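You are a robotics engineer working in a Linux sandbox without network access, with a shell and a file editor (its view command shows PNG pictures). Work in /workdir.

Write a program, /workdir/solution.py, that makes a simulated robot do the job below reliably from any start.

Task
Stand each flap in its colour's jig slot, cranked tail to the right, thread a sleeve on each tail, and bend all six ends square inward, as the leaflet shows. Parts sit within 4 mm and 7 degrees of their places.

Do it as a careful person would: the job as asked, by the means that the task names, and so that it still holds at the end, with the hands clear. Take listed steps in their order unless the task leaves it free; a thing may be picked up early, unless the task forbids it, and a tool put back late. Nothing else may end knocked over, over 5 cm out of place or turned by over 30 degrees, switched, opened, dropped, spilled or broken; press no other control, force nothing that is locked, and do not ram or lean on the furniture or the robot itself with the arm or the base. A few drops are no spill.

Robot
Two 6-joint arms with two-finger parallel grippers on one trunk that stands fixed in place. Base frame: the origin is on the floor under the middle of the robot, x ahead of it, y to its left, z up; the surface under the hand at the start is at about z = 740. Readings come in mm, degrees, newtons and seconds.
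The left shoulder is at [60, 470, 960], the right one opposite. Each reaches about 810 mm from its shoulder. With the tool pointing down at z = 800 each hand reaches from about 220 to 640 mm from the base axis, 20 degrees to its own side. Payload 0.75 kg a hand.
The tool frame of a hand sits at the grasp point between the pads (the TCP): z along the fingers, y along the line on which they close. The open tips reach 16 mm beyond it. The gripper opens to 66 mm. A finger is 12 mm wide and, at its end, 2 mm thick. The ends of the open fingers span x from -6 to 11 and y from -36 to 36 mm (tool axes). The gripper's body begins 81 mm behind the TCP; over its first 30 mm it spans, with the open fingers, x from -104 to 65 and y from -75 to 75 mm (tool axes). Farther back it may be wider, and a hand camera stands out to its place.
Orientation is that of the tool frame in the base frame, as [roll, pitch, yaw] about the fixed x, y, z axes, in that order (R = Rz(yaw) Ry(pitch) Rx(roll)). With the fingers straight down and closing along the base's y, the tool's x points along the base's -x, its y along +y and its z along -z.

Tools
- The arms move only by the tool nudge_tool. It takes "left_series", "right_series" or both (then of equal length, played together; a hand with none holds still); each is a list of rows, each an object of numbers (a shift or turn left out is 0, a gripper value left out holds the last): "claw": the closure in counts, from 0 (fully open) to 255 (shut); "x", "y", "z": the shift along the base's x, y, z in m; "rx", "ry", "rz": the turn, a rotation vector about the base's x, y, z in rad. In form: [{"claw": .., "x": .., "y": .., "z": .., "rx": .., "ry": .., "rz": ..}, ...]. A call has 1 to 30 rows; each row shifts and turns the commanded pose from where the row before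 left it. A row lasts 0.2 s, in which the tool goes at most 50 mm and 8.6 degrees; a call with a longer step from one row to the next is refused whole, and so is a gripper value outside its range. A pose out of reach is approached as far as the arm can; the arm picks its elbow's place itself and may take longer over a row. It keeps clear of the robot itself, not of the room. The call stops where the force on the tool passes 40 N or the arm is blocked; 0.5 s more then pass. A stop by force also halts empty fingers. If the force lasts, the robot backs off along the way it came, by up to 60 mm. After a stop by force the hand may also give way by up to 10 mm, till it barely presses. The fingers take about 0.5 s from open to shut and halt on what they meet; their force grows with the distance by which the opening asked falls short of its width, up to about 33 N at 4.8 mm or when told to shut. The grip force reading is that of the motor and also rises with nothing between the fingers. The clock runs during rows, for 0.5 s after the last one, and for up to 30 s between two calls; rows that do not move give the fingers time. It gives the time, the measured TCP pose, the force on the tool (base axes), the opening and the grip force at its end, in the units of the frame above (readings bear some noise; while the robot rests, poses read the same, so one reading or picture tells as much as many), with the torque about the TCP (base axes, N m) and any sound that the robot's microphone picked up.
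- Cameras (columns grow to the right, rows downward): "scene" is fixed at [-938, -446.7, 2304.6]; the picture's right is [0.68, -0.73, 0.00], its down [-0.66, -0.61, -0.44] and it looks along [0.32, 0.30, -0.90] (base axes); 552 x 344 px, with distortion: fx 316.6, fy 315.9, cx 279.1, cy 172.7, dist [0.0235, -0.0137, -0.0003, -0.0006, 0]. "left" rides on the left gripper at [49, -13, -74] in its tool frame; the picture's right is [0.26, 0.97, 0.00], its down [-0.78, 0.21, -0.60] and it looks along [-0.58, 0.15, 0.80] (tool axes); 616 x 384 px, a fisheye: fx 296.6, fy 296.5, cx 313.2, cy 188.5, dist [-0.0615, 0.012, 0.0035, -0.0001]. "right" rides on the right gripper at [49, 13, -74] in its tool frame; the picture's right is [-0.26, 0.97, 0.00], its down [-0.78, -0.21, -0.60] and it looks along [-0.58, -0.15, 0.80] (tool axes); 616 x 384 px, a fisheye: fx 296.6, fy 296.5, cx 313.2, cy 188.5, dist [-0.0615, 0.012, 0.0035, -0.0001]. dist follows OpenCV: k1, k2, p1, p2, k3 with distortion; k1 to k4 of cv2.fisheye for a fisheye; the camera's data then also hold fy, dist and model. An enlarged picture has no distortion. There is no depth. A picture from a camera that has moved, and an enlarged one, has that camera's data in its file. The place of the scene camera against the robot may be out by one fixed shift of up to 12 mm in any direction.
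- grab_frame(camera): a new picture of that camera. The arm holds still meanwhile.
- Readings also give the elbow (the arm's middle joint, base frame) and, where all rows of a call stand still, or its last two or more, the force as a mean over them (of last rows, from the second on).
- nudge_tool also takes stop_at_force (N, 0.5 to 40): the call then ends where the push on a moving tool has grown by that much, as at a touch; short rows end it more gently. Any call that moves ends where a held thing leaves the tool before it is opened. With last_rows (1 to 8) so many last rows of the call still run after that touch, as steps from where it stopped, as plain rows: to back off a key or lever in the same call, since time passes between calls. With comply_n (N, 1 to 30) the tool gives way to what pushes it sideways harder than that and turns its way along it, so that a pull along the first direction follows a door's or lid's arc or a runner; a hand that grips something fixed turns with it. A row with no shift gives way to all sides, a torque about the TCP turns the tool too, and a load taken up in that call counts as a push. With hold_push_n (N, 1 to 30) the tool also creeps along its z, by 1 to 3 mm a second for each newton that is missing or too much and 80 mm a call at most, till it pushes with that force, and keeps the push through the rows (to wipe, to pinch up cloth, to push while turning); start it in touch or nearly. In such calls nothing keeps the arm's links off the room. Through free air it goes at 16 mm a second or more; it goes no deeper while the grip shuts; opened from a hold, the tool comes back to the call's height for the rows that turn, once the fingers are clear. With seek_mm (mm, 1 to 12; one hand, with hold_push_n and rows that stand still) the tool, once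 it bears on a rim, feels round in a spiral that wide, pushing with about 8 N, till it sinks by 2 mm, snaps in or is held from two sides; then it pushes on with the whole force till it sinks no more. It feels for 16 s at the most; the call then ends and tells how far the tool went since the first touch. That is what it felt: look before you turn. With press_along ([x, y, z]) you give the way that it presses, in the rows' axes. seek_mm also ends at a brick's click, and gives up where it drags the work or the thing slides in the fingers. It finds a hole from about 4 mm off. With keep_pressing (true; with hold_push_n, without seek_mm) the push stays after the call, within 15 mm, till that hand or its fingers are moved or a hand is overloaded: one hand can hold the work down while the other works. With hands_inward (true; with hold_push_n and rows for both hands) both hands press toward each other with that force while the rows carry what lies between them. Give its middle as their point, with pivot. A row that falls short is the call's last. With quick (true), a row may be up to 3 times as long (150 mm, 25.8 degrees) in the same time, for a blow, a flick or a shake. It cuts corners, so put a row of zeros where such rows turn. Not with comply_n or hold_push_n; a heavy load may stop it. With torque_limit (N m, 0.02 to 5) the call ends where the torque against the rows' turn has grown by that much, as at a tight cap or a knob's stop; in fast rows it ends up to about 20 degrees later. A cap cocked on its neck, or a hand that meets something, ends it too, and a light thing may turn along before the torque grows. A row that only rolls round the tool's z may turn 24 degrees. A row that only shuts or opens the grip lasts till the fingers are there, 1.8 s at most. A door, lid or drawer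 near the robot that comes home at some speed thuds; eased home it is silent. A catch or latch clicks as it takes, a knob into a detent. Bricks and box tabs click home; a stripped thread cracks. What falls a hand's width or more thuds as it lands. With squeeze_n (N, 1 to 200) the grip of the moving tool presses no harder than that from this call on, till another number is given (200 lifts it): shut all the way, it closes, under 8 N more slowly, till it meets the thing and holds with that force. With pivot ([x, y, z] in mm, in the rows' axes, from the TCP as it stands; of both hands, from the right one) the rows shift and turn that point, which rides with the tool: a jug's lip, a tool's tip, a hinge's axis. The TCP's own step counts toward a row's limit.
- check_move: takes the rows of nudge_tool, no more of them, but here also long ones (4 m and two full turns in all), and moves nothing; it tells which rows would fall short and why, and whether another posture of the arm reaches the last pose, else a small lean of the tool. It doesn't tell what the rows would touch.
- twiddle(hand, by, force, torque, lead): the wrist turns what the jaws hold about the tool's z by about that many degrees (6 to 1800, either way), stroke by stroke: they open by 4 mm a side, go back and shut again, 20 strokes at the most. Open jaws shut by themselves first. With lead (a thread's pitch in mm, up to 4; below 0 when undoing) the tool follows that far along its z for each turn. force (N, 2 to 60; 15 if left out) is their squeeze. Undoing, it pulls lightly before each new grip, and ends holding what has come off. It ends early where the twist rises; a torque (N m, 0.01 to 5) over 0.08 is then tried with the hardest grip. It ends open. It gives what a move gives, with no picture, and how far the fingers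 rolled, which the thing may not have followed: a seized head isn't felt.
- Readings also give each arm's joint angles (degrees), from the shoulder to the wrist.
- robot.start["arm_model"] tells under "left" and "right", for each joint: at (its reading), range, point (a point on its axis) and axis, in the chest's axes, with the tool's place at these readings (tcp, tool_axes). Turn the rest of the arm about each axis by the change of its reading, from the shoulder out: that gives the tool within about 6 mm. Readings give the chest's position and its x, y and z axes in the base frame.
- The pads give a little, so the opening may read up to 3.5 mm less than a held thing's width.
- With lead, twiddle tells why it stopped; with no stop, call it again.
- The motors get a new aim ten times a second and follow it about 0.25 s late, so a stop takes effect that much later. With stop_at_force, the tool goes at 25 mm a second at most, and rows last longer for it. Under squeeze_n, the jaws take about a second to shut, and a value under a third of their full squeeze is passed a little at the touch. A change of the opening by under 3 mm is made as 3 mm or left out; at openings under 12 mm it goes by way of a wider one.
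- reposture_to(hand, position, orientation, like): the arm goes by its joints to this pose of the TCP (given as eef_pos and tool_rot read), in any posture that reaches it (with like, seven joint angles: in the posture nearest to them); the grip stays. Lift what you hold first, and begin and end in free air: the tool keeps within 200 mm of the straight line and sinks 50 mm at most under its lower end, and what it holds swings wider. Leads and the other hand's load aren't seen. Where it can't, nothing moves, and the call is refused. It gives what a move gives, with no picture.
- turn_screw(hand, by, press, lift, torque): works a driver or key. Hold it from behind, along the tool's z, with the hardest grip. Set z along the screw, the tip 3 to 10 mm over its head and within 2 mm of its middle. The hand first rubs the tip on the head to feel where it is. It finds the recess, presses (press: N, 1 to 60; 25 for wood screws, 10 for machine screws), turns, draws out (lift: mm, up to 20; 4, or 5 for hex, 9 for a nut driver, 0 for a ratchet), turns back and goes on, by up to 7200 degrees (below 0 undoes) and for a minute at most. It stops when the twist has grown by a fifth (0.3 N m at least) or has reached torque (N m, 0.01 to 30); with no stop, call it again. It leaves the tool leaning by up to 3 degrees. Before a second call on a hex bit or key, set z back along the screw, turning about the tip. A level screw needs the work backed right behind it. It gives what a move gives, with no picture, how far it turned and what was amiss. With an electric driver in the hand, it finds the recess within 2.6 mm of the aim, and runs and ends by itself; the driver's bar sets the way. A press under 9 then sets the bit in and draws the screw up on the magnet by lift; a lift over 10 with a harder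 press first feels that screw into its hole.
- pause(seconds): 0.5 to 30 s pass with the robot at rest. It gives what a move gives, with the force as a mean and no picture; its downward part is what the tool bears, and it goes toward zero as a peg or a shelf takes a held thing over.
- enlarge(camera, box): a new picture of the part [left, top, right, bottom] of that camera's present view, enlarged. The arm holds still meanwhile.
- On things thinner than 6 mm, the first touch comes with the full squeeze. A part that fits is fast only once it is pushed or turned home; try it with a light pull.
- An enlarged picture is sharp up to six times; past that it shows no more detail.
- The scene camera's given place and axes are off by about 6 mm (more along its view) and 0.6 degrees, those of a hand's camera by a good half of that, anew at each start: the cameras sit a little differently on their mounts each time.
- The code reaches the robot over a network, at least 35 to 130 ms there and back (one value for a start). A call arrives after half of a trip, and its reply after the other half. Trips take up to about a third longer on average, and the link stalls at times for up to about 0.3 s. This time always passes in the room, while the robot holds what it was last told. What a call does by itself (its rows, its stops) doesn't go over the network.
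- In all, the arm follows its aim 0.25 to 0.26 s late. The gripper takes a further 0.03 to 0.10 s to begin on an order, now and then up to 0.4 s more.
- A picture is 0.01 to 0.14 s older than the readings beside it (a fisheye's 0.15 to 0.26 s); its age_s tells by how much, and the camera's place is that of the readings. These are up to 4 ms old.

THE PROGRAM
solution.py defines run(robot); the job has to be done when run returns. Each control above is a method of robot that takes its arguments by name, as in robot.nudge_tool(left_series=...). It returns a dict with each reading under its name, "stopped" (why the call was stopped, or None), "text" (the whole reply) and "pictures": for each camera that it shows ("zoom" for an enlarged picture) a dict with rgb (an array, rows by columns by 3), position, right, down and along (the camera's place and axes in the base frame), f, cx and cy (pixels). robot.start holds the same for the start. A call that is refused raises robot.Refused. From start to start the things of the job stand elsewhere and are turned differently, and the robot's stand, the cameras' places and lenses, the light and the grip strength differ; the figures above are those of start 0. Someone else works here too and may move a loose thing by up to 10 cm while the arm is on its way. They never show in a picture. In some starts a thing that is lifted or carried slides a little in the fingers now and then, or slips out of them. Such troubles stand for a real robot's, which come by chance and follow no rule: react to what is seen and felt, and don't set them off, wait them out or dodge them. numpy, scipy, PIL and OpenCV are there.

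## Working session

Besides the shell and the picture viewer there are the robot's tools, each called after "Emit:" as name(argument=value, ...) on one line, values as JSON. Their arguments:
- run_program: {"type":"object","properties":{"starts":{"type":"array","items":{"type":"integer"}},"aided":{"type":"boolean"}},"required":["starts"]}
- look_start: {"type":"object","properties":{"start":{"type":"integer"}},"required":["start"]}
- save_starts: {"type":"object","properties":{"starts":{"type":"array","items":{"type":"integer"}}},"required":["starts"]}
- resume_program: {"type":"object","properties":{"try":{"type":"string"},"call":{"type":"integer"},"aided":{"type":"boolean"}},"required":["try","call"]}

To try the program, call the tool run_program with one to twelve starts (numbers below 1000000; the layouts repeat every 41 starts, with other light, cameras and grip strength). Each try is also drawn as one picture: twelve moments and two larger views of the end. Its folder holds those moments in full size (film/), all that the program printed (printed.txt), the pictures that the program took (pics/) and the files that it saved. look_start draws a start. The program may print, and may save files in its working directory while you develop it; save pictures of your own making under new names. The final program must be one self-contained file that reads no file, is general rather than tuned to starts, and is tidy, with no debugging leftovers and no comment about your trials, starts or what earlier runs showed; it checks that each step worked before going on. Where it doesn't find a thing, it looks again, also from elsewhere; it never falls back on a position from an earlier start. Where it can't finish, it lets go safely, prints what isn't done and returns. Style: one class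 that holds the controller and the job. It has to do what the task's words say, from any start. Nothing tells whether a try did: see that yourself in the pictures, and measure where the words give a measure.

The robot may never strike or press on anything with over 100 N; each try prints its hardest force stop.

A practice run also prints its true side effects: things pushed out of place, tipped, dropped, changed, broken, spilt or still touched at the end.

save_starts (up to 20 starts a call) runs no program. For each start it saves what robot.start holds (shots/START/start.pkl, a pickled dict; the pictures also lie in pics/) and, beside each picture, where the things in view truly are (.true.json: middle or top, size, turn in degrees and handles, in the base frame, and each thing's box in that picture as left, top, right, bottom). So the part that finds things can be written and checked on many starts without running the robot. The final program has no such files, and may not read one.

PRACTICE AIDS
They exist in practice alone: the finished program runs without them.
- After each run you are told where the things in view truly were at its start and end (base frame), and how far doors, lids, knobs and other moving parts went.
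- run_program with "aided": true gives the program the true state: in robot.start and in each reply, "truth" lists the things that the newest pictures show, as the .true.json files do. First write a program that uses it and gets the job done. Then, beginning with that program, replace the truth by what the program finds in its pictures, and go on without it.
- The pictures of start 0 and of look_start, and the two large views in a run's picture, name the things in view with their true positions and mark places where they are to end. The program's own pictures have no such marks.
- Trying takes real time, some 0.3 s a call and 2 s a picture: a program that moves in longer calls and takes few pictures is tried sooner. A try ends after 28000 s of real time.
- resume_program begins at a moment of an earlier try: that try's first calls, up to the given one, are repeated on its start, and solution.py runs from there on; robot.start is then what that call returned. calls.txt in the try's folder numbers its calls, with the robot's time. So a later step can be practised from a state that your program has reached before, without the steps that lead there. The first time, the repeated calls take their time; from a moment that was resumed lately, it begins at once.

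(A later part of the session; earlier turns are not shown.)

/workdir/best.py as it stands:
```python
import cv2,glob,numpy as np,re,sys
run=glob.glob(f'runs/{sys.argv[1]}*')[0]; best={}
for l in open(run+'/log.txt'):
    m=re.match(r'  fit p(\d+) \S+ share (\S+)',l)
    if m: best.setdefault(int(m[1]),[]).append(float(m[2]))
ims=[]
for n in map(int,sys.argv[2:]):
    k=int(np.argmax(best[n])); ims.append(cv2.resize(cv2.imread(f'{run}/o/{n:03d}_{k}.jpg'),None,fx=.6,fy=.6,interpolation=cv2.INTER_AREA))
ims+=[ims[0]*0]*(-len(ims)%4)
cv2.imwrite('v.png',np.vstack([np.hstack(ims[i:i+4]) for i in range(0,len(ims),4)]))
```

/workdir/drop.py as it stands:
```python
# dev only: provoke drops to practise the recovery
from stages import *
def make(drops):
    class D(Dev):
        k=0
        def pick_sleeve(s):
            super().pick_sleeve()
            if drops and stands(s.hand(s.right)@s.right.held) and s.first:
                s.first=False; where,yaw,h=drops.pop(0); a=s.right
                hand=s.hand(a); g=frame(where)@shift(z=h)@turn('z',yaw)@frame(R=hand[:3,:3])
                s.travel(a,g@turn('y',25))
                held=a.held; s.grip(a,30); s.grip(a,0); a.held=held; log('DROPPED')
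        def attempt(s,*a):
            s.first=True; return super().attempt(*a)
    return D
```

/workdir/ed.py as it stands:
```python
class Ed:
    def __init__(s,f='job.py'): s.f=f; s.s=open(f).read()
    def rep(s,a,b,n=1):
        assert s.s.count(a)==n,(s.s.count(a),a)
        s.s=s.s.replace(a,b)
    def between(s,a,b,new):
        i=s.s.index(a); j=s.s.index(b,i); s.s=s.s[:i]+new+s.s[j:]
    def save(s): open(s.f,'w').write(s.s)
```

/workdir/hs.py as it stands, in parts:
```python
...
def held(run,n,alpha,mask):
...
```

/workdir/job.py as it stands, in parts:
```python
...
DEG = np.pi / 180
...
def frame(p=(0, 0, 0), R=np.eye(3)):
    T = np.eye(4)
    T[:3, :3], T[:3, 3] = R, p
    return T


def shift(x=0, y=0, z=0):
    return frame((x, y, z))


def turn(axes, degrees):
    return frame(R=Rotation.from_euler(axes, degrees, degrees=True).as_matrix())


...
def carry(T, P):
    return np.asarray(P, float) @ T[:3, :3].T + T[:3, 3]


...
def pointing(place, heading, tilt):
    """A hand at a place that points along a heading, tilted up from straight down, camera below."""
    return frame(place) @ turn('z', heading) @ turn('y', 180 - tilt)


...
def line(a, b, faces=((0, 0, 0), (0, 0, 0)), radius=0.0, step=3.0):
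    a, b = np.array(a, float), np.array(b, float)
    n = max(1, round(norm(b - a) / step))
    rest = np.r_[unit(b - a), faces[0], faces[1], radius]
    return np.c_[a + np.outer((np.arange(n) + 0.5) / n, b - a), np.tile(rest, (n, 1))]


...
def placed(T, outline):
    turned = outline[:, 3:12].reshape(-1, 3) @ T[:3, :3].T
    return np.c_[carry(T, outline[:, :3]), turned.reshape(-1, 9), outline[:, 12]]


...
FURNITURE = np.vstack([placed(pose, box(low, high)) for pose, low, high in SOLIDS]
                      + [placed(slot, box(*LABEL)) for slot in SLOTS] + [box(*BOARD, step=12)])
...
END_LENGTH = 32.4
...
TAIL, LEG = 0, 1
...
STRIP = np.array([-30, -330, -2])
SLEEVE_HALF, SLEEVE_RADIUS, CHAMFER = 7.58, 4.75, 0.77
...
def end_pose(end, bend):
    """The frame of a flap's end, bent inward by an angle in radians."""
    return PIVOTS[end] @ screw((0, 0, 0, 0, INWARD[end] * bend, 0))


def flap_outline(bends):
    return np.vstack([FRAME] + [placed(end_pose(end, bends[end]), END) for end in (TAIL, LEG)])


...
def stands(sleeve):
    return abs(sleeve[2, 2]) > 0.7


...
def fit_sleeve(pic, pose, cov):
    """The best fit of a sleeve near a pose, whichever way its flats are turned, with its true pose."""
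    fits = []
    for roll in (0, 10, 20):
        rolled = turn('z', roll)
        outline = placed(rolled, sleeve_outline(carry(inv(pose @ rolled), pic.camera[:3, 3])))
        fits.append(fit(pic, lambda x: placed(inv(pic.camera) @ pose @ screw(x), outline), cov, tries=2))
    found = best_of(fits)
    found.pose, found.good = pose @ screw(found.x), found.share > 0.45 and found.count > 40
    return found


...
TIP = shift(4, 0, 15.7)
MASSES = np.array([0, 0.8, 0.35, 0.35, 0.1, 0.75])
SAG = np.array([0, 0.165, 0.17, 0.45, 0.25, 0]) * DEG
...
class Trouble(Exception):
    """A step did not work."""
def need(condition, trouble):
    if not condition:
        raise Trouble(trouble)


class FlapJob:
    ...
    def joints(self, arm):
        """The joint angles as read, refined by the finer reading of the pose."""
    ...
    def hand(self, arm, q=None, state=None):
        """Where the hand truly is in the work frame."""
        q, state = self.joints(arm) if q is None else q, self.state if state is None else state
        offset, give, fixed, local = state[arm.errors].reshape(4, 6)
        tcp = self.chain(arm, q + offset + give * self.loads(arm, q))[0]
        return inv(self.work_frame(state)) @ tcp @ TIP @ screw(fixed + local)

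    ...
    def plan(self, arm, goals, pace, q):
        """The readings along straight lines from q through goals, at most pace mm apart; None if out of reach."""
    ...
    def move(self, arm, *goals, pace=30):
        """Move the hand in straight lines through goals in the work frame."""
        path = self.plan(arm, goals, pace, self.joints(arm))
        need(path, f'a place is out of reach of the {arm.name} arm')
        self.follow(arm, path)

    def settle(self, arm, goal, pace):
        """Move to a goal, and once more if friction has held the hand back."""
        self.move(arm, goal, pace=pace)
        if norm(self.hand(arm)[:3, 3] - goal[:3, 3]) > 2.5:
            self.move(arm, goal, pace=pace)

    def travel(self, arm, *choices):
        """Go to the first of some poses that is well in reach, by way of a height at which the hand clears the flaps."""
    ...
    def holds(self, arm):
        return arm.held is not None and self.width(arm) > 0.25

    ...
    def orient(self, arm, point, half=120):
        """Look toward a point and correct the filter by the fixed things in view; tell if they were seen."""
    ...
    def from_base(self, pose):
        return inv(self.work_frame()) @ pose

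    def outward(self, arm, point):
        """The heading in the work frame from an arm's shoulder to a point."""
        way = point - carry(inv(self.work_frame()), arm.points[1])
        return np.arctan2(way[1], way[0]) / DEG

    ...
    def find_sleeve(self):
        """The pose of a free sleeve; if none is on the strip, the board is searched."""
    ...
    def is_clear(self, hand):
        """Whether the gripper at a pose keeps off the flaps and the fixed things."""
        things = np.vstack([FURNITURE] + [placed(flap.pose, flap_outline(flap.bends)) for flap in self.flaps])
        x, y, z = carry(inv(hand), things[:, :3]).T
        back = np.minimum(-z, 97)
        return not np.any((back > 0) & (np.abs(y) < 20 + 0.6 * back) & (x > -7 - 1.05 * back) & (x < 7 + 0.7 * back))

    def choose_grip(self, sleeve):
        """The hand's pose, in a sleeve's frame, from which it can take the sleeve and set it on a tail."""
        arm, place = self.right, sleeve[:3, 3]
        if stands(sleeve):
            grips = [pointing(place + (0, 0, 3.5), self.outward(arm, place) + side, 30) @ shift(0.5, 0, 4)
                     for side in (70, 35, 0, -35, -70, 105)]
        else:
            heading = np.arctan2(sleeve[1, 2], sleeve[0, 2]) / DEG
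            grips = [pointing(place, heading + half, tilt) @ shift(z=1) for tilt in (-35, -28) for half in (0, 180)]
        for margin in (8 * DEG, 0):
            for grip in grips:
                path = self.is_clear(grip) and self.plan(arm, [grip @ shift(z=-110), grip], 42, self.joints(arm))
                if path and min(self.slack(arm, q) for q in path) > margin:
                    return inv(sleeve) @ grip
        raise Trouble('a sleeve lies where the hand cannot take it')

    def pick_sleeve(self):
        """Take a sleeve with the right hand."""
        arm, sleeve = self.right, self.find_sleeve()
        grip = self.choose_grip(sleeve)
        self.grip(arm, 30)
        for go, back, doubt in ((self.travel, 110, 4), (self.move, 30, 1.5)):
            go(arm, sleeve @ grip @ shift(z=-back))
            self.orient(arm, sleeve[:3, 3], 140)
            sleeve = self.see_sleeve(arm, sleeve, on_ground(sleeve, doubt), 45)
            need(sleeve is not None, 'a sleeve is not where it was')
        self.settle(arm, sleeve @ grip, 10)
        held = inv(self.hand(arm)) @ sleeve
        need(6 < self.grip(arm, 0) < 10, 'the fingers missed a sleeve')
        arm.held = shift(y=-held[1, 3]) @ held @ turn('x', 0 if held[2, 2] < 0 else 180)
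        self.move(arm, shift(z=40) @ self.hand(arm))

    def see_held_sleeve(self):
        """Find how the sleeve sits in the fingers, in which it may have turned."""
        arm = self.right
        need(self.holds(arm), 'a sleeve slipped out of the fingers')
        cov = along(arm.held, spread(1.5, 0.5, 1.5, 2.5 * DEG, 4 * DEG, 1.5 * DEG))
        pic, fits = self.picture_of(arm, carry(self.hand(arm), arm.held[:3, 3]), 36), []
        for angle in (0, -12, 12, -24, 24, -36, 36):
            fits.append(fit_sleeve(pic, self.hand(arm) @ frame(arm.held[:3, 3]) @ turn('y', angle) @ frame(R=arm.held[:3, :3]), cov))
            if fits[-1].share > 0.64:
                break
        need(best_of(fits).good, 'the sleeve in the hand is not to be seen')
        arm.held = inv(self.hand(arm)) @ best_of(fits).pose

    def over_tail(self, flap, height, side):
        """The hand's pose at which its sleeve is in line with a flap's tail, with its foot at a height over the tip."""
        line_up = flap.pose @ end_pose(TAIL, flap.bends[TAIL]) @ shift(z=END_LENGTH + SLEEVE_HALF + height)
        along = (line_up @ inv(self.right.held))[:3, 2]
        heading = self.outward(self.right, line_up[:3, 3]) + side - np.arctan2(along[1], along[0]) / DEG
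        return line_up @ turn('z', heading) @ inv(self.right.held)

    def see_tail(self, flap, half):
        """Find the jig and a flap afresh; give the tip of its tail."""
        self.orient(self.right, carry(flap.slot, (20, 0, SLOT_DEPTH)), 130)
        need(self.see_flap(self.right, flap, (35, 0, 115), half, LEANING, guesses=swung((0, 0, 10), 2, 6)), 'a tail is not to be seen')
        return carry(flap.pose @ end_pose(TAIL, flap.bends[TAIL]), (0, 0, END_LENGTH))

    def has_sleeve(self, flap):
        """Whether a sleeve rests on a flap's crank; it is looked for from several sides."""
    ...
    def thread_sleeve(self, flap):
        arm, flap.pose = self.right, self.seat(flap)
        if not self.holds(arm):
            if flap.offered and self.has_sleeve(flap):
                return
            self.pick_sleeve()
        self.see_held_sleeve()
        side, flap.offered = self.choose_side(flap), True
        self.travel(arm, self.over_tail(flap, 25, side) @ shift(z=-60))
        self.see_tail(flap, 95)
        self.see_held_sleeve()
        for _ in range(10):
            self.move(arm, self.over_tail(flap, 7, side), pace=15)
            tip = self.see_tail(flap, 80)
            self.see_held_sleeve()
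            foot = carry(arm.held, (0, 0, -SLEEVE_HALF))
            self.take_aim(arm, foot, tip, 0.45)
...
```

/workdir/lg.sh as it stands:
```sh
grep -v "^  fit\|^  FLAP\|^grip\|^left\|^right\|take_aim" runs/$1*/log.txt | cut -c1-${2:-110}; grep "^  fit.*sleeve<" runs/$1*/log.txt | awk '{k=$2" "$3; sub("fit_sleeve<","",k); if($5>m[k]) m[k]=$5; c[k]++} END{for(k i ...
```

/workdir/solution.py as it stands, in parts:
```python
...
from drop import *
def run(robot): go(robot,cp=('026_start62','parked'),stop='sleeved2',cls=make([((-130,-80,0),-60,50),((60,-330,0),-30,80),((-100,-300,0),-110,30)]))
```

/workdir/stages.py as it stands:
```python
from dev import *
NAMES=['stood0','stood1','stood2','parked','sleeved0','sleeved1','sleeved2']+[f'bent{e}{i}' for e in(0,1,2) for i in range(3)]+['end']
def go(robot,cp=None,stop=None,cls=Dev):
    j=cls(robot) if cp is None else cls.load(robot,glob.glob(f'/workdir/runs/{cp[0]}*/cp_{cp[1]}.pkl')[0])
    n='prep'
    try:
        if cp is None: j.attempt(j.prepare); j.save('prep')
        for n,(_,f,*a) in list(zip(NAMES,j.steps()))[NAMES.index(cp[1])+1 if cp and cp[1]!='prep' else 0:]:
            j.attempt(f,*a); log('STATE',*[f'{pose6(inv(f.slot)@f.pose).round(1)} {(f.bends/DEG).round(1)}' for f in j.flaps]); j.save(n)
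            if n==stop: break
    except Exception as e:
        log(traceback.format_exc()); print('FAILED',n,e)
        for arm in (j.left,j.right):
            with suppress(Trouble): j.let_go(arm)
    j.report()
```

```bash
cd /workdir && sh lg.sh 032 135 | awk '/c262/{f=1} f' | grep -v "^  File\|^    " | head -75; sh lg.sh 032 | tail -1 | cut -c400-
```

```text
TROUBLE c262 p110 thread_sleeve>see_held_sleeve: a sleeve slipped out of the fingers
move c264 t395 right withdraw at [  57.7 -331.6  125.7] err [ 1.2 -0.5  0.4] q [ -7.  30.  76.   3.  67. -33.] dq [-0.01  0.01 -0.1  -0
move c266 t400 right find_sleeve at [-106.3 -393.6  206.1] err [ 0.4 -0.6  0.3] q [-26.  -5. 110.  14.  65. -61.] dq [-0.05  0.14 -0.23
move c275 t416 right pick_sleeve at [   1.2 -375.2   87.9] err [-0.4  0.1 -1.2] q [-24.  19. 107.  36.  44.  92.] dq [-0.12  0.19  0.03
move c278 t419 right pick_sleeve at [  31.4 -353.4   19.6] err [ 1.5 -1.2  0.4] q [-20.  30. 105.  42.  35.  89.] dq [-0.17  0.18 -0.38
move c281 t422 right pick_sleeve at [  39.9 -344.    -7.1] err [-1.1 -0.9  0.7] q [-18.  35. 103.  46.  32.  86.] dq [-0.3  -0.2   0.41
move c283 t425 right pick_sleeve at [  39.8 -343.5   32.2] err [-0.1  0.4 -0.8] q [-18.  29. 103.  41.  36.  92.] dq [ 0.02  0.12 -0.05
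TROUBLE c284 p121 thread_sleeve>travel: a place is out of reach of the right arm
move c285 t429 right withdraw at [  38.9 -341.7   92.4] err [-1.   1.8  0.1] q [-18.  23. 101.  35.  43. 100.] dq [-0.04 -0.02  0.12  0
move c288 t438 right thread_sleeve at [-48.9 -48.4 221.8] err [-2.3  0.1 -0.4] q [ 49.   0. 122. -80.  40. 107.] dq [ 0.13 -0.37  0.34 
move c292 t441 right thread_sleeve at [ -1.9 -50.2 174.6] err [-2.  -0.1 -0.9] q [ 43.  12. 120. -96.  37. 123.] dq [-0.04 -0.38  0.45 
move c297 t446 right dip at [  1.5 -50.3 167.6] err [ 0.7 -0.3  6.2] q [ 43.  13. 120. -99.  38. 123.] dq [-0.03 -0.64  0.04 -0.35  0.2
DIP from [ 0.06  0.27 12.79] aimed [-0.4  -0.18 -0.72] after [ 0.12 -0.65  0.28] depth -0.82
move c301 t450 right thread_sleeve at [  1.  -51.2 176.7] err [-0.5 -0.9  1.4] q [ 43.  12. 119. -98.  38. 121.] dq [-0.04 -0.32  0.18 
move c302 t451 right thread_sleeve at [ -2.8 -49.4 174.5] err [-1.2  1.1 -0.8] q [ 44.  12. 119. -96.  38. 123.] dq [ 0.19 -0.02 -0.06 
move c308 t458 right dip at [  0.5 -49.7 161.6] err [-0.3 -0.1 -0.2] q [ 44.  14. 120. -99.  40. 123.] dq [ 0.02 -0.01  0.03  0.09 -0. 
DIP from [ 0.66  0.78 14.32] aimed [0.21 0.34 0.36] after [-0.09  0.24 -0.2 ] depth -7.23
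move c312 t461 right thread_sleeve at [ -0.9 -49.6 126.6] err [-2.4  0.5 -1.8] q [  43.   18.  121. -104.   38.  134.] dq [ 0.17 -0.1  
move c314 t464 right thread_sleeve at [-37.8 -50.  174.5] err [-1.3 -1.2 -0.4] q [ 48.   8. 124. -93.  40. 122.] dq [ 0.03 -0.2   0.32 
TROUBLE c317 p140 thread_sleeve: a sleeve is not on its tail
move c319 t468 right withdraw at [-78.7 -49.2 195.6] err [-1.2 -0.8  0. ] q [ 53.   1. 128. -86.  45. 118.] dq [ 0.12 -0.18  0.21  0.14
move c321 t473 right has_sleeve at [-28.4 -99.5 169.7] err [-2.  -2.6 -1.7] q [ 17.   3. 114.  26.  32. -45.] dq [-0.17 -0.15  0.29 -0.
move c325 t477 right has_sleeve at [-45.9 -81.2 170.2] err [-2.6 -0.5 -1.1] q [ 30.   0. 118. -14.  26.  21.] dq [ 0.23 -0.17  0.27 -0.
move c329 t481 right has_sleeve at [  -6.  -104.8  170.6] err [-1.8 -0.4 -0.8] q [  9.  13. 101.  38.  51. -79.] dq [ 0.09 -0.16  0.23 
move c334 t487 right find_sleeve at [ -97.4 -405.5  204.2] err [-0.1 -2.5 -1.6] q [-27.  -1. 106.  14.  67. -71.] dq [-0.1   0.39 -0.23
move c338 t495 right find_sleeve at [-189.7 -459.9  196.6] err [ 2.2 -3.8  0.8] q [-44. -11. 118.  15.  65. -75.] dq [-0.05  0.49 -0.66
move c342 t503 right find_sleeve at [ -15.3 -465.7  192.7] err [-0.2 -0.8 -3.1] q [-29.  17.  84.  14.  70. -65.] dq [-0.11  0.4  -0.02
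move c345 t512 right find_sleeve at [-147.7 -293.5  195.1] err [-0.2 -1.6 -0.7] q [-12. -13. 121.  15.  66. -77.] dq [-0.12  0.12 -0.03
move c348 t520 right find_sleeve at [  43.2 -289.9  194.4] err [-1.4 -1.6 -1.4] q [ -7.  21.  78.  14.  72. -64.] dq [-0.11 -0.04  0.27
TROUBLE c357 p168 thread_sleeve>pick_sleeve>pick_sleeve>choose_grip: a sleeve lies where the hand cannot take it
move c359 t530 right withdraw at [  37.8 -300.   240. ] err [-0.2 -0.6  0.1] q [ -8.  19.  72.  13.  79. -64.] dq [-0.01 -0.19  0.26 -0
move c361 t534 right has_sleeve at [-44.2 -71.6 173.7] err [0.1 2.4 2.4] q [ 33.   2. 116. -24.  29.  39.] dq [ 0.24 -0.13 -0.2   0.03 
move c365 t538 right has_sleeve at [-51.5 -50.8 172.7] err [-1.5  0.5  1.5] q [ 43.   8. 107. -37.  48.  77.] dq [ 0.07 -0.34  0.09  0.
move c369 t542 right has_sleeve at [-29.5 -93.2 171.5] err [-0.  -1.   0.2] q [ 20.   2. 115.  18.  28. -29.] dq [-0.01 -0.04 -0.11 -0.
move c374 t547 right find_sleeve at [-124.7 -357.8  206.7] err [ 1.1 -1.6  0.9] q [-18. -13. 119.   7.  58. -27.] dq [-0.04  0.11 -0.27
move c377 t554 right find_sleeve at [-207.2 -406.5  195.7] err [ 2.  -2.4 -0.1] q [-34. -24. 130.   8.  58. -31.] dq [-0.19  0.61 -0.45
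move c380 t561 right find_sleeve at [ -37.3 -417.2  195.1] err [ 0.8 -2.  -0.7] q [-21.   6.  99.   6.  59. -24.] dq [-0.07  0.29 -0.26
move c385 t569 right find_sleeve at [-190.7 -259.9  195.3] err [-0.1 -1.9 -0.5] q [ -1. -27. 132.   8.  59. -32.] dq [-0.46  0.08  0.02
move c388 t577 right find_sleeve at [   4.2 -251.7  196.1] err [-0.5 -0.9  0.3] q [  1.   9.  95.   6.  60. -24.] dq [-0.06 -0.18  0.2 
move c394 t585 right find_sleeve at [-161.5 -114.5  196.4] err [-0.8  0.8  0.6] q [ 26. -13. 120.   8.  56. -28.] dq [ 0.06 -0.11  0.01
move c400 t599 right pick_sleeve at [-273.7  -29.5   64.1] err [-2.2 -1.2  0.1] q [ 80.   5. 140. -54.  41. -54.] dq [ 0.38 -0.46  0.63
move c403 t601 right pick_sleeve at [-254.9  -29.4   36.6] err [-29.3   1.7  38.1] q [ 76.  11. 140. -63.  36. -48.] dq [ 5.96 -9.28  1
TROUBLE c403 p197 thread_sleeve>pick_sleeve>pick_sleeve>move>follow>landed>landed: the right arm did not get where it was sent
move c405 t604 right withdraw at [-280.9  -30.2   69.6] err [-0.3 -1.1 -3.6] q [ 82.   3. 140. -52.  43. -55.] dq [-0.15  0.66 -0.02  0
move c409 t615 right has_sleeve at [-35.5 -84.6 172.4] err [-0.4  2.7  1.2] q [ 24.   1. 116.   5.  25.  -8.] dq [ 0.33  0.06 -0.34 -0.
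move c413 t619 right has_sleeve at [-47.4 -63.3 171.9] err [-0.2  3.9  0.6] q [ 37.   3. 114. -31.  34.  54.] dq [ 0.3   0.14 -0.29  0.
move c417 t623 right has_sleeve at [-15.2 -97.6 172.6] err [0.5 2.7 1.3] q [ 13.   7. 109.  34.  39. -61.] dq [ 0.29  0.07 -0.27  0.1  
move c422 t629 right find_sleeve at [-112.5 -382.4  206.5] err [1.4 0.6 0.7] q [-24.  -8. 113.  12.  62. -52.] dq [ 0.27  0.17 -0.34 -0
move c425 t636 right find_sleeve at [-201.8 -431.3  195.9] err [1.9 1.6 0.1] q [-41. -18. 125.  13.  62. -57.] dq [ 0.4   0.13 -0.12  0
move c430 t644 right find_sleeve at [ -28.3 -442.6  196.3] err [1.1 0.6 0.6] q [-26.  11.  93.  11.  64. -47.] dq [ 0.18  0.01 -0.11 -0
move c433 t652 right find_sleeve at [-169.9 -278.5  194.8] err [ 0.1  0.5 -1. ] q [ -9. -20. 128.  13.  62. -58.] dq [ 0.12  0.04  0.17
move c438 t660 right find_sleeve at [  21.7 -273.3  194.4] err [-1.6  0.3 -1.4] q [ -4.  14.  88.  11.  65. -47.] dq [ 0.01 -0.11  0.39
TROUBLE c442 p222 thread_sleeve>pick_sleeve>pick_sleeve>choose_grip: a sleeve lies where the hand cannot take it
move c444 t669 right withdraw at [  14.2 -279.6  239.8] err [0.5 1.2 0.4] q [ -5.  12.  83.  11.  72. -46.] dq [ 0.15 -0.07  0.06  0.03
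Traceback (most recent call last):
job.Trouble: a sleeve lies where the hand cannot take it

move c445 t670 left park at [-182.6  525.3  280. ] err [0.2 1.  0.4] q [ 29. -17. 107.  -2.  82.  28.] dq [-0.17  0.04 -0.13 -0.02  0.2
move c446 t673 right park at [-173.1 -135.8  278.5] err [ 0.6 -0.1 -0.4] q [ 31. -16. 107.  -5.  78.  30.] dq [-0.24  0.18 -0.1   0.23 
work [ 505.03 -197.03  770.58   -0.06    0.1    -0.8 ]
p77 sleeve_near 0.66;p78 see_sleeve 0.69;p80 see_sleeve 0.79;p82 see_sleeve 0.80;p84 sleeve_near 0.65;p85 see_sleeve 0.65;p87 see_sleeve 0.80;p89 see_sleeve 0.80;p90 see_held_sleeve 0.78;p93 see_held_sleeve 0.77;p96 see_held_sleeve 0.77;p99 see_held_sleeve 0.75;p102 see_sleeve 0.72;p104 sleeve_near 0.63;p105 see_sleeve 0.69;p107 see_sleeve 0.75;p109 see_sleeve 0.81;p111 sleeve_near 0.60;p112 see_sleeve 0.25;p113 see_sleeve 0.31;p114 see_sleeve 0.31;p115 see_sleeve 0.73;p117 see_sleeve 0.61;p119 see_sleeve 0.65;p120 see_held_sleeve 0.59;p121 see_held_sleeve 0.58;p124 see_held_sleeve 0.67;p127 see_held_sleeve 0.62;p130 see_held_sleeve 0.63;p133 see_held_sleeve 0.62;p136 see_held_sleeve 0.71;p139 see_sleeve 0.23;p142 see_sleeve 0.13;p145 see_sleeve 0.12;p148 see_sleeve 0.15;p150 sleeve_near 0.42;p151 see_sleeve 0.20;p153 sleeve_near 0.50;p154 see_sleeve 0.34;p156 sleeve_near 0.35;p158 sleeve_near 0.32;p160 sleeve_near 0.61;p161 see_sleeve 0.24;p162 see_sleeve 0.25;p163 see_sleeve 0.33;p164 see_sleeve 0.33;p165 see_sleeve 0.41;p166 see_sleeve 0.40;p167 see_sleeve 0.45;p170 see_sleeve 0.11;p173 see_sleeve 0.18;p176 see_sleeve 0.15;p178 sleeve_near 0.35;p180 sleeve_near 0.31;p182 sleeve_near 0.49;p183 see_sleeve 0.31;p184 see_sleeve 0.29;p186 sleeve_near 0.38;p188 sleeve_near 0.49;p189 see_sleeve 0.37;p190 see_sleeve 0.36;p191 see_sleeve 0.41;p193 sleeve_near 0.58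;p194 see_sleeve 0.63;p196 see_sleeve 0.59;p199 see_sleeve 0.12;p202 see_sleeve 0.17;p205 see_sleeve 0.10;p207 sleeve_near 0.36;p209 sleeve_near 0.40;p210 see_sleeve 0.21;p211 see_sleeve 0.28;p213 sleeve_near 0.38;p215 sleeve_near 0.41;p216 see_sleeve 0.23;p217 see_sleeve 0.28;p219 sleeve_near 0.55;p220 see_sleeve 0.27;p221 see_sleeve 0.46;
sleeve 0.25;p113 see_sleeve 0.31;p114 see_sleeve 0.31;p115 see_sleeve 0.73;p117 see_sleeve 0.61;p119 see_sleeve 0.65;p120 see_held_sleeve 0.59;p121 see_held_sleeve 0.58;p124 see_held_sleeve 0.67;p127 see_held_sleeve 0.62;p130 see_held_sleeve 0.63;p133 see_held_sleeve 0.62;p136 see_held_sleeve 0.71;p139 see_sleeve 0.23;p142 see_sleeve 0.13;p145 see_sleeve 0.12;p148 see_sleeve 0.15;p150 sleeve_near 0.42;p151 see_sleeve 0.20;p153 sleeve_near 0.50;p154 see_sleeve 0.34;p156 sleeve_near 0.35;p158 sleeve_near 0.32;p160 sleeve_near 0.61;p161 see_sleeve 0.24;p162 see_sleeve 0.25;p163 see_sleeve 0.33;p164 see_sleeve 0.33;p165 see_sleeve 0.41;p166 see_sleeve 0.40;p167 see_sleeve 0.45;p170 see_sleeve 0.11;p173 see_sleeve 0.18;p176 see_sleeve 0.15;p178 sleeve_near 0.35;p180 sleeve_near 0.31;p182 sleeve_near 0.49;p183 see_sleeve 0.31;p184 see_sleeve 0.29;p186 sleeve_near 0.38;p188 sleeve_near 0.49;p189 see_sleeve 0.37;p190 see_sleeve 0.36;p191 see_sleeve 0.41;p193 sleeve_near 0.58;p194 see_sleeve 0.63;p196 see_sleeve 0.59;p199 see_sleeve 0.12;p202 see_sleeve 0.17;p205 see_sleeve 0.10;p207 sleeve_near 0.36;p209 sleeve_near 0.40;p210 see_sleeve 0.21;p211 see_sleeve 0.28;p213 sleeve_near 0.38;p215 sleeve_near 0.41;p216 see_sleeve 0.23;p217 see_sleeve 0.28;p219 sleeve_near 0.55;p220 see_sleeve 0.27;p221 see_sleeve 0.46;
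```

```bash
cd /workdir && python best.py 032 123 126 127 129 130 132 133 135 136 138 139 142; grep "FLAP p1[23]" runs/032*/log.txt
```

```text
  FLAP p123 see_tail share 0.73 merit 0.73 n 25 moved [ 0.2  0.3 -0.   1.7 -0.  -0. ] bends [-0.1 -0.3]
  FLAP p126 see_tail share 0.80 merit 0.78 n 33 moved [ 0.3 -0.1  0.  -0.5 -0.1 -0. ] bends [ 0.1 -0.3]
  FLAP p129 see_tail share 0.90 merit 0.89 n 30 moved [ 0.   0.2 -0.1  1.2  0.1 -0. ] bends [ 0.  -0.3]
  FLAP p132 see_tail share 0.83 merit 0.83 n 34 moved [-0.1 -0.2  0.  -1.4 -0.1  0. ] bends [ 0.1 -0.3]
  FLAP p135 see_tail share 0.71 merit 0.69 n 34 moved [ 0.2 -0.  -0.  -0.1 -0.  -0. ] bends [ 0.1 -0.3]
  FLAP p138 see_tail share 0.81 merit 0.80 n 45 moved [-0.1  0.  -0.2  0.   0.1  0. ] bends [ 0.1 -0.3]
```

View /workdir/v.png

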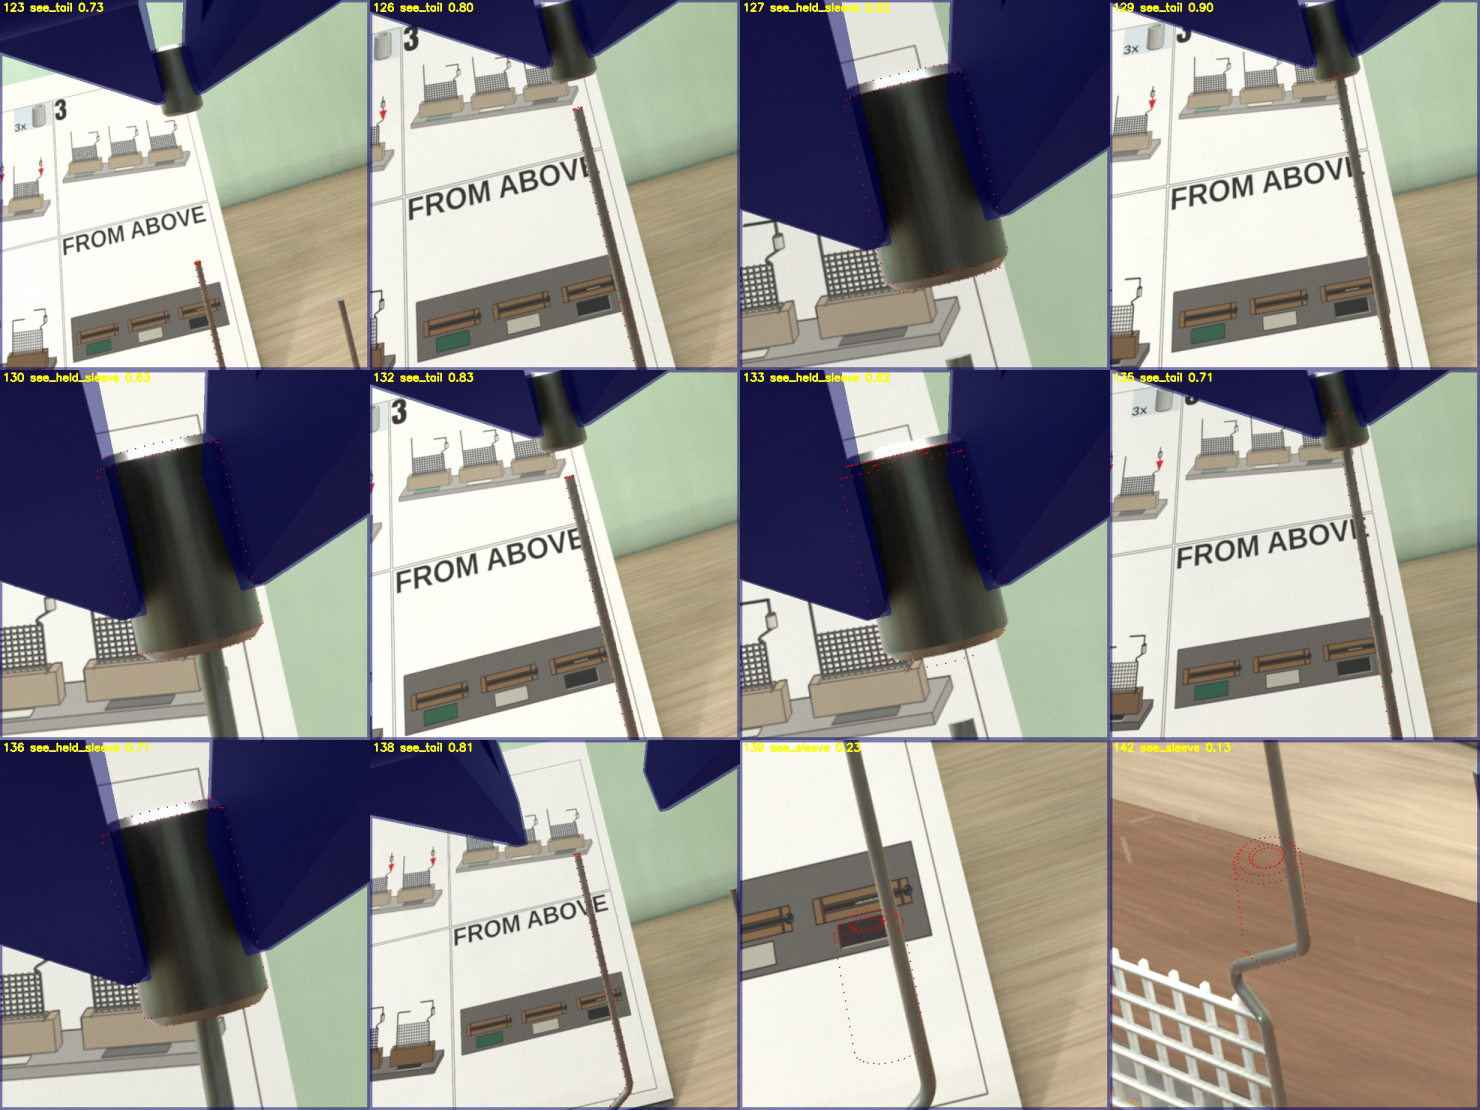

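```bash
cd /workdir && python - <<'E'
from ed import Ed
e=Ed()
e.rep("found.share > 0.45 and found.count > 40","found.share > 0.52 and found.count > 40")
e.rep('''        """Whether the gripper at a pose keeps off the flaps and the fixed things."""
        things = np.vstack([FURNITURE] + [placed(flap.pose, flap_outline(flap.bends)) for flap in self.flaps])
''','''        """Whether the gripper at a pose keeps off the flaps, the fixed things and the robot's platform."""
        things = np.vstack([FURNITURE, placed(self.from_base(shift()), PLATFORM_EDGE)]
                           + [placed(flap.pose, flap_outline(flap.bends)) for flap in self.flaps])
''')
e.rep("""MASSES = ""","""PLATFORM_EDGE = line((200, -700, 845), (200, 700, 845), step=20)
MASSES = """)
e.rep('''"""The hand's pose, in a sleeve's frame, from which it can take the sleeve and set it on a tail."""''',
      '''"""The hand's pose, in a sleeve's frame, at which it has room to take the sleeve."""''')
e.rep("path = self.is_clear(grip) and self.plan(arm, [grip @ shift(z=-110), grip], 42, self.joints(arm))",
      "path = self.is_clear(grip) and self.plan(arm, [grip @ shift(z=-110), grip], 42, self.joints(arm))")
e.rep('''    def pick_sleeve(self):
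        """Take a sleeve with the right hand."""
        arm, sleeve = self.right, self.find_sleeve()
        grip = self.choose_grip(sleeve)
''','''    def pick_sleeve(self, sleeve):
        """Take a sleeve with the right hand."""
        arm, grip = self.right, self.choose_grip(sleeve)
''')
e.rep('''    def see_held_sleeve(self):''','''    def stand_sleeve(self):
        """Set the sleeve in the hand upright on the board."""
        arm = self.right
        foot = frame(SPARE_PLACE) @ turn('y', 8) @ shift(z=SLEEVE_HALF + 1)
        self.travel(arm, *[shift(z=60) @ self.facing(foot, side) for side in (70, -70, 45, -45)])
        self.orient(arm, SPARE_PLACE, 150)
        self.settle(arm, shift(z=foot[2, 3] - (self.hand(arm) @ arm.held)[2, 3]) @ self.hand(arm), 10)
        self.grip(arm, 30)
        self.move(arm, shift(z=40) @ self.hand(arm) @ shift(z=-20), pace=15)

    def fetch_sleeve(self):
        """Get a sleeve into the right hand; one that lies is stood up first, since only then can a tail be judged past it."""
        sleeve = self.find_sleeve()
        if not stands(sleeve):
            self.pick_sleeve(sleeve)
            self.stand_sleeve()
            sleeve = self.find_sleeve()
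        need(stands(sleeve), 'a sleeve does not stand')
        self.pick_sleeve(sleeve)

    def see_held_sleeve(self):''')
e.between("    def over_tail(self, flap, height, side):","    def see_tail(",'''    def facing(self, sleeve, side):
        """The hand's pose at which its sleeve is in line with a pose, and it points to a side of the arm's own plane."""
        arm = self.right
        way = (sleeve @ inv(arm.held))[:3, 2]
        return sleeve @ turn('z', self.outward(arm, sleeve[:3, 3]) + side - np.arctan2(way[1], way[0]) / DEG) @ inv(arm.held)

    def over_tail(self, flap, height, side):
        """The hand's pose at which its sleeve is in line with a flap's tail, with its foot at a height over the tip."""
        return self.facing(flap.pose @ end_pose(TAIL, flap.bends[TAIL]) @ shift(z=END_LENGTH + SLEEVE_HALF + height), side)

''')
e.rep("""                return
            self.pick_sleeve()
        self.see_held_sleeve()
""","""                return
            self.fetch_sleeve()
        self.see_held_sleeve()
""")
e.save()
E
grep -n "def thread_sleeve" -A12 job.py
```

```text
1207:    def thread_sleeve(self, flap):
1208-        arm, flap.pose = self.right, self.seat(flap)
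1209-        if not self.holds(arm):
1210-            if flap.offered and self.has_sleeve(flap):
1211-                return
1212-            self.fetch_sleeve()
1213-        self.see_held_sleeve()
1214-        side, flap.offered = self.choose_side(flap), True
1215-        self.travel(arm, self.over_tail(flap, 25, side) @ shift(z=-60))
1216-        self.see_tail(flap, 95)
1217-        self.see_held_sleeve()
1218-        for _ in range(10):
1219-            self.move(arm, self.over_tail(flap, 7, side), pace=15)
```

```bash
cd /workdir && python - <<'E'
from ed import Ed
e=Ed()
e.between("    def stand_sleeve(self):","    def see_held_sleeve(self):",'''    def stand_sleeve(self):
        """Set a sleeve that sits across the fingers upright on the board."""
        arm, place = self.right, SPARE_PLACE + (0, 0, SLEEVE_HALF + 1.5)
        goals = [pointing(place, self.outward(arm, place) + side, 47) @ frame(-arm.held[:3, 3]) for side in (70, -70, 45, -45)]
        self.travel(arm, *[shift(z=60) @ goal for goal in goals if self.is_clear(goal)])
        self.orient(arm, STRIP, 190)
        self.settle(arm, frame(place - carry(self.hand(arm), arm.held[:3, 3])) @ self.hand(arm), 10)
        self.grip(arm, 30)
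        self.move(arm, shift(z=40) @ self.hand(arm) @ shift(z=-20), pace=15)

    def fetch_sleeve(self):
        """Get a sleeve into the right hand, so nearly along the fingers that the camera will look down on the tail."""
        for _ in range(3):
            if not self.holds(self.right):
                self.pick_sleeve(self.find_sleeve())
            if stands(self.right.held):
                return
            self.stand_sleeve()
        raise Trouble('a sleeve does not stay upright')

''')
e.between("    def facing(self, sleeve, side):","    def see_tail(",'''    def over_tail(self, flap, height, side):
        """The hand's pose at which its sleeve is in line with a flap's tail, with its foot at a height over the tip."""
        line_up = flap.pose @ end_pose(TAIL, flap.bends[TAIL]) @ shift(z=END_LENGTH + SLEEVE_HALF + height)
        way = (line_up @ inv(self.right.held))[:3, 2]
        heading = self.outward(self.right, line_up[:3, 3]) + side - np.arctan2(way[1], way[0]) / DEG
        return line_up @ turn('z', heading) @ inv(self.right.held)

''')
e.rep("""        if not self.holds(arm):
            if flap.offered and self.has_sleeve(flap):
                return
            self.fetch_sleeve()
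""","""        if flap.offered and not self.holds(arm) and self.has_sleeve(flap):
            return
        self.fetch_sleeve()
""")
e.rep("STRIP = np.array([-30, -330, -2])\n","STRIP, SPARE_PLACE = np.array([-30, -330, -2]), np.array([55, -340, -12])\n")
e.save()
E
sed -i 's/def pick_sleeve(s):/def pick_sleeve(s,sl):/; s/super().pick_sleeve()/super().pick_sleeve(sl)/' drop.py
sed -i 's/((60,-330,0),-30,80),((-100,-300,0),-110,30)/((-100,-400,0),-30,50),((60,-280,0),-110,30)/; s/(-130,-80,0),-60,50/(-120,-80,0),-60,30/' solution.py; cat solution.py
```

```text
import sys; sys.path.insert(0,'/workdir')
from drop import *
def run(robot): go(robot,cp=('026_start62','parked'),stop='sleeved2',cls=make([((-120,-80,0),-60,30),((-100,-400,0),-30,50),((60,-280,0),-110,30)]))
```

Emit:
resume_program(try="026_start62", call=180)

```text
start 62: the program ran to its end; ended at 655 s after 246 calls; force stops 0; side effects: none; picture: runs/033_start62/film.png
truly, at the start (base frame, mm): green leaf flap middle [485.0, 138.0, 820.0], turned 0.0 degrees; white leaf flap middle [485.0, 73.0, 820.0], turned 0.0 degrees; black leaf flap middle [485.0, 203.0, 820.0], turned 0.0 degrees; green flap tail end middle [530.0, 141.0, 898.0], turned to 0.0 degrees (shut -110.0, open 110.0); flap jig middle [510.0, -190.0, 781.0], turned -90.0 degrees; flap work board middle [480.0, -190.0, 760.0], turned -90.0 degrees
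truly, at the end (base frame, mm): green leaf flap middle [508.0, -64.0, 836.0], turned -90.0 degrees; barrel sleeve middle [506.0, -369.0, 872.0], turned 31.0 degrees; white leaf flap middle [512.0, -195.0, 836.0], turned -90.0 degrees; barrel sleeve middle [505.0, -109.0, 872.0], turned -100.0 degrees; black leaf flap middle [508.0, -325.0, 836.0], turned -90.0 degrees; barrel sleeve middle [514.0, -240.0, 872.0], turned 15.0 degrees; black flap tail end middle [503.0, -370.0, 914.0], turned to 0.0 degrees (shut -110.0, open 110.0); black flap leg end middle [504.0, -280.0, 896.0], turned to -0.0 degrees (shut -110.0, open 110.0); white flap tail end middle [516.0, -240.0, 914.0], turned to -0.0 degrees (shut -110.0, open 110.0); white flap leg end middle [515.0, -150.0, 896.0], turned to 0.0 degrees (shut -110.0, open 110.0); green flap tail end middle [504.0, -109.0, 914.0], turned to -0.0 degrees (shut -110.0, open 110.0); flap jig middle [510.0, -190.0, 781.0], turned -90.0 degrees; flap work board middle [480.0, -190.0, 760.0], turned -90.0 degrees; green flap leg end middle [505.0, -19.0, 896.0], turned to 0.0 degrees (shut -110.0, open 110.0)
truly, parts that move: green flap tail end turns from -110 (shut) to 110 (open) degrees: 0 at the start, 0 to 0 on the way, -0 at the end; black flap tail end turns from -110 (shut) to 110 (open) degrees: 0 at the start, 0 to 0 on the way, 0 at the end; black flap leg end turns from -110 (shut) to 110 (open) degrees: -0 at the start, -0 to -0 on the way, -0 at the end; white flap tail end turns from -110 (shut) to 110 (open) degrees: -0 at the start, -0 to -0 on the way, -0 at the end; white flap leg end turns from -110 (shut) to 110 (open) degrees: 0 at the start, 0 to 0 on the way, 0 at the end; green flap leg end turns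 from -110 (shut) to 110 (open) degrees: 0 at the start, 0 to 0 on the way, 0 at the end
TROUBLE c198 p83 thread_sleeve>see_held_sleeve: a sleeve slipped out of the fingers
TROUBLE c253 p110 thread_sleeve>see_held_sleeve: a sleeve slipped out of the fingers
TROUBLE c353 p163 thread_sleeve>fetch_sleeve>pick_sleeve>pick_sleeve: a sleeve is not where it was
TROUBLE c385 p178 thread_sleeve>see_held_sleeve: a sleeve slipped out of the fingers
```

```bash
cd /workdir && sh lg.sh 033 | tail -1 | cut -c280-; echo; grep "stand_sleeve" runs/033*/log.txt | grep ^move | cut -c1-190
cat >> drop.py <<'E'
def flapdrops(plan):
    class D(Dev):
        def move(s,arm,*g,**k):
            who=[f.name for f in traceback.extract_stack()][-2]
            if plan and plan[0][0]==who and s.holds(arm) and plan[0][1](s,arm,g):
                _,_,part=plan.pop(0); now=s.hand(arm); g0=g[0]
                super().move(arm,frame(now[:3,3]+part*(g0[:3,3]-now[:3,3]),g0[:3,:3]),**k)
                held=arm.held; s.grip(arm,20); log('DROPPED',who); super().move(arm,*g,**k) if who=='pick_flap' else None
                if who!='pick_flap': super().move(arm,s.hand(arm)@shift(z=-70))
                s.grip(arm,0); arm.held=held
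                if who=='pick_flap': return
                raise Trouble('provoked')
            super().move(arm,*g,**k)
    return D
E
cat > solution.py <<'E'
import sys; sys.path.insert(0,'/workdir')
from drop import *
T=lambda *a:True
def run(robot): go(robot,cp=('026_start62','prep'),stop='stood2',cls=flapdrops([('pick_flap',T,.35),('insert_flap',lambda s,a,g:len(g)==2,.3),('pick_flap',T,.45),('insert_flap',lambda s,a,g:len(g)==2,.0),('insert_flap',lambda s,a,g:abs((g[0]@a.held)[2,3]-43)<1,1)]))
E
```

```text
.74;p104 sleeve_near 0.61;p105 see_sleeve 0.67;p107 see_sleeve 0.75;p109 see_sleeve 0.81;p111 sleeve_near 0.46;p112 see_sleeve ;p114 sleeve_near 0.56;p115 see_sleeve 0.24;p116 see_sleeve 0.68;p118 see_sleeve 0.54;p120 see_sleeve 0.66;p123 sleeve_near 0.62;p124 see_sleeve 0.68;p126 see_sleeve 0.77;p128 see_sleeve 0.79;p129 see_held_sleeve 0.75;p132 see_held_sleeve 0.72;p135 see_held_sleeve 0.72;p138 see_held_sleeve 0.72;p141 see_sleeve 0.64;p143 sleeve_near 0.39;p144 see_sleeve 0.23;p146 sleeve_near 0.36;p148 sleeve_near 0.41;p149 see_sleeve 0.24;p151 sleeve_near 0.32;p153 sleeve_near 0.54;p154 see_sleeve 0.26;p155 see_sleeve 0.39;p157 sleeve_near 0.63;p158 see_sleeve 0.60;p160 see_sleeve 0.79;p162 see_sleeve 0.02;p164 sleeve_near 0.37;p166 sleeve_near 0.43;p167 see_sleeve 0.36;p169 sleeve_near 0.40;p170 see_sleeve 0.29;p172 sleeve_near 0.67;p173 see_sleeve 0.72;p175 see_sleeve 0.78;p177 see_sleeve 0.77;p179 sleeve_near 0.69;p180 see_sleeve 0.65;p182 see_sleeve 0.78;p184 see_sleeve 0.78;p185 see_held_sleeve 0.77;p188 see_held_sleeve 0.74;p191 see_held_sleeve 0.74;p194 see_held_sleeve 0.72;p197 see_sleeve 0.62;

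move c276 t424 right stand_sleeve at [  54.5 -340.5   57.6] err [-0.4 -0.3 -0.3] q [ -25.   38.   90.   55.   61. -118.] dq [-0.03 -0.11  0.26  0.06 -0.24 -0.16] F [-2.3, 1.1, 0.7] w 7.8
move c278 t427 right stand_sleeve at [  55.3 -340.5   -2.3] err [ 0.4 -0.4 -0.2] q [ -25.   46.   89.   58.   57. -125.] dq [-0.02  0.15 -0.27 -0.13  0.16  0.19] F [-2.3, 2.1, 0.1] w 7.8
move c280 t430 right stand_sleeve at [  50.5 -354.2   53.4] err [ 1.5 -0.8  1.7] q [ -27.   39.   89.   54.   62. -120.] dq [ 0.11 -0.2  -0.25 -0.34 -0.19  0.28] F [0.3, -1.1, -0.3] w 30.0
```

Emit:
resume_program(try="026_start62", call=41)

```text
start 62: the program ran to its end; ended at 87 s after 18 calls; force stops 0; side effects: fl green leg is still touched; picture: runs/034_start62/film.png
truly, at the start (base frame, mm): green leaf flap middle [485.0, 138.0, 820.0], turned 0.0 degrees; white leaf flap middle [485.0, 73.0, 820.0], turned 0.0 degrees; black leaf flap middle [485.0, 203.0, 820.0], turned 0.0 degrees; green flap tail end middle [530.0, 141.0, 898.0], turned to 0.0 degrees (shut -110.0, open 110.0); flap jig middle [510.0, -190.0, 781.0], turned -90.0 degrees; flap work board middle [480.0, -190.0, 760.0], turned -90.0 degrees
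truly, at the end (base frame, mm): green leaf flap middle [323.0, 332.0, 984.0], turned 1.0 degrees; barrel sleeve middle [480.0, -460.0, 775.0], turned -90.0 degrees; white leaf flap middle [485.0, 73.0, 820.0], turned 0.0 degrees; barrel sleeve middle [480.0, -520.0, 775.0], turned -90.0 degrees; black leaf flap middle [485.0, 203.0, 820.0], turned 0.0 degrees; barrel sleeve middle [480.0, -580.0, 775.0], turned -90.0 degrees; green flap leg end middle [309.0, 331.0, 1057.0], turned to -0.0 degrees (shut -110.0, open 110.0); green flap tail end middle [398.0, 334.0, 1034.0], turned to -0.0 degrees (shut -110.0, open 110.0); black flap leg end middle [440.0, 205.0, 880.0], turned to 0.0 degrees (shut -110.0, open 110.0); black flap tail end middle [530.0, 206.0, 898.0], turned to -0.0 degrees (shut -110.0, open 110.0); white flap leg end middle [440.0, 75.0, 880.0], turned to -0.0 degrees (shut -110.0, open 110.0); flap jig middle [510.0, -190.0, 781.0], turned -90.0 degrees; flap work board middle [480.0, -190.0, 760.0], turned -90.0 degrees
truly, parts that move: green flap tail end turns from -110 (shut) to 110 (open) degrees: 0 at the start, 0 to 0 on the way, -0 at the end; black flap leg end turns from -110 (shut) to 110 (open) degrees: -0 at the start, -0 to -0 on the way, 0 at the end; green flap leg end turns from -110 (shut) to 110 (open) degrees: -0 at the start, -0 to -0 on the way, -0 at the end; black flap tail end turns from -110 (shut) to 110 (open) degrees: 0 at the start, 0 to 0 on the way, -0 at the end; white flap leg end turns from -110 (shut) to 110 (open) degrees: 0 at the start, 0 to 0 on the way, -0 at the end; white flap tail end turns from -110 (shut) to 110 (open) degrees: -0 at the start, -0 to -0 on the way, -0 at the end
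FAILED stood0 0-dimensional array given. Array must be at least two-dimensional
```

```bash
cd /workdir && grep -v "^  fit" runs/034*/log.txt | cut -c1-150 | tail -32; python best.py 033 160 162; cp v.png v2.png
```

```text
    m, n = a.shape[-2:]
    ^^^^
ValueError: not enough values to unpack (expected 2, got 0)

During handling of the above exception, another exception occurred:

Traceback (most recent call last):
  File "/workdir/stages.py", line 9, in go
    j.attempt(f,*a); log('STATE',*[f'{pose6(inv(f.slot)@f.pose).round(1)} {(f.bends/DEG).round(1)}' for f in j.flaps]); j.save(n)
    ~~~~~~~~~^^^^^^
  File "/workdir/job.py", line 1312, in attempt
    return step(*arguments)
  File "/workdir/job.py", line 1063, in stand_flap
    self.insert_flap(flap)
    ~~~~~~~~~~~~~~~~^^^^^^
  File "/workdir/job.py", line 996, in insert_flap
    self.move(arm, shift(-70, 0, 170) @ slot @ inv(arm.held))
                                               ~~~^^^^^^^^^^
numpy.linalg.LinAlgError: 0-dimensional array given. Array must be at least two-dimensional

move c58 t86 left park at [-183.   522.3  281.2] err [-0.  -0.3  0.5] q [ 29. -17. 106.  -2.  82.  28.] dq [ 0.03 -0.12  0.03  0.02 -0.12 -0.12] F [-1
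move c59 t87 right park at [-172.8 -136.9  280.9] err [1.5 0.5 0.1] q [ 31. -16. 106.  -5.  79.  30.] dq [-0.17  0.28 -0.29  0.15 -0.   -0.06] F [1.7,
work [ 505.76 -194.91  769.08    0.01    0.06   -0.75]
left off [ 1.55  0.4   0.03 -2.74 -0.81  2.19] give [ 0.   -0.03 -0.04 -0.15 -0.17 -0.  ] fixed [-0.39 -0.81  0.44] [-0.36 -0.07 -0.05] mount [ 43.83 
right off [-0.52  0.54 -0.17 -0.37  2.52  0.38] give [ 0.   -0.07 -0.    0.05 -0.02  0.  ] fixed [-0.02  0.41 -0.22] [-0.07 -0.09  0.01] mount [ 44.91
```

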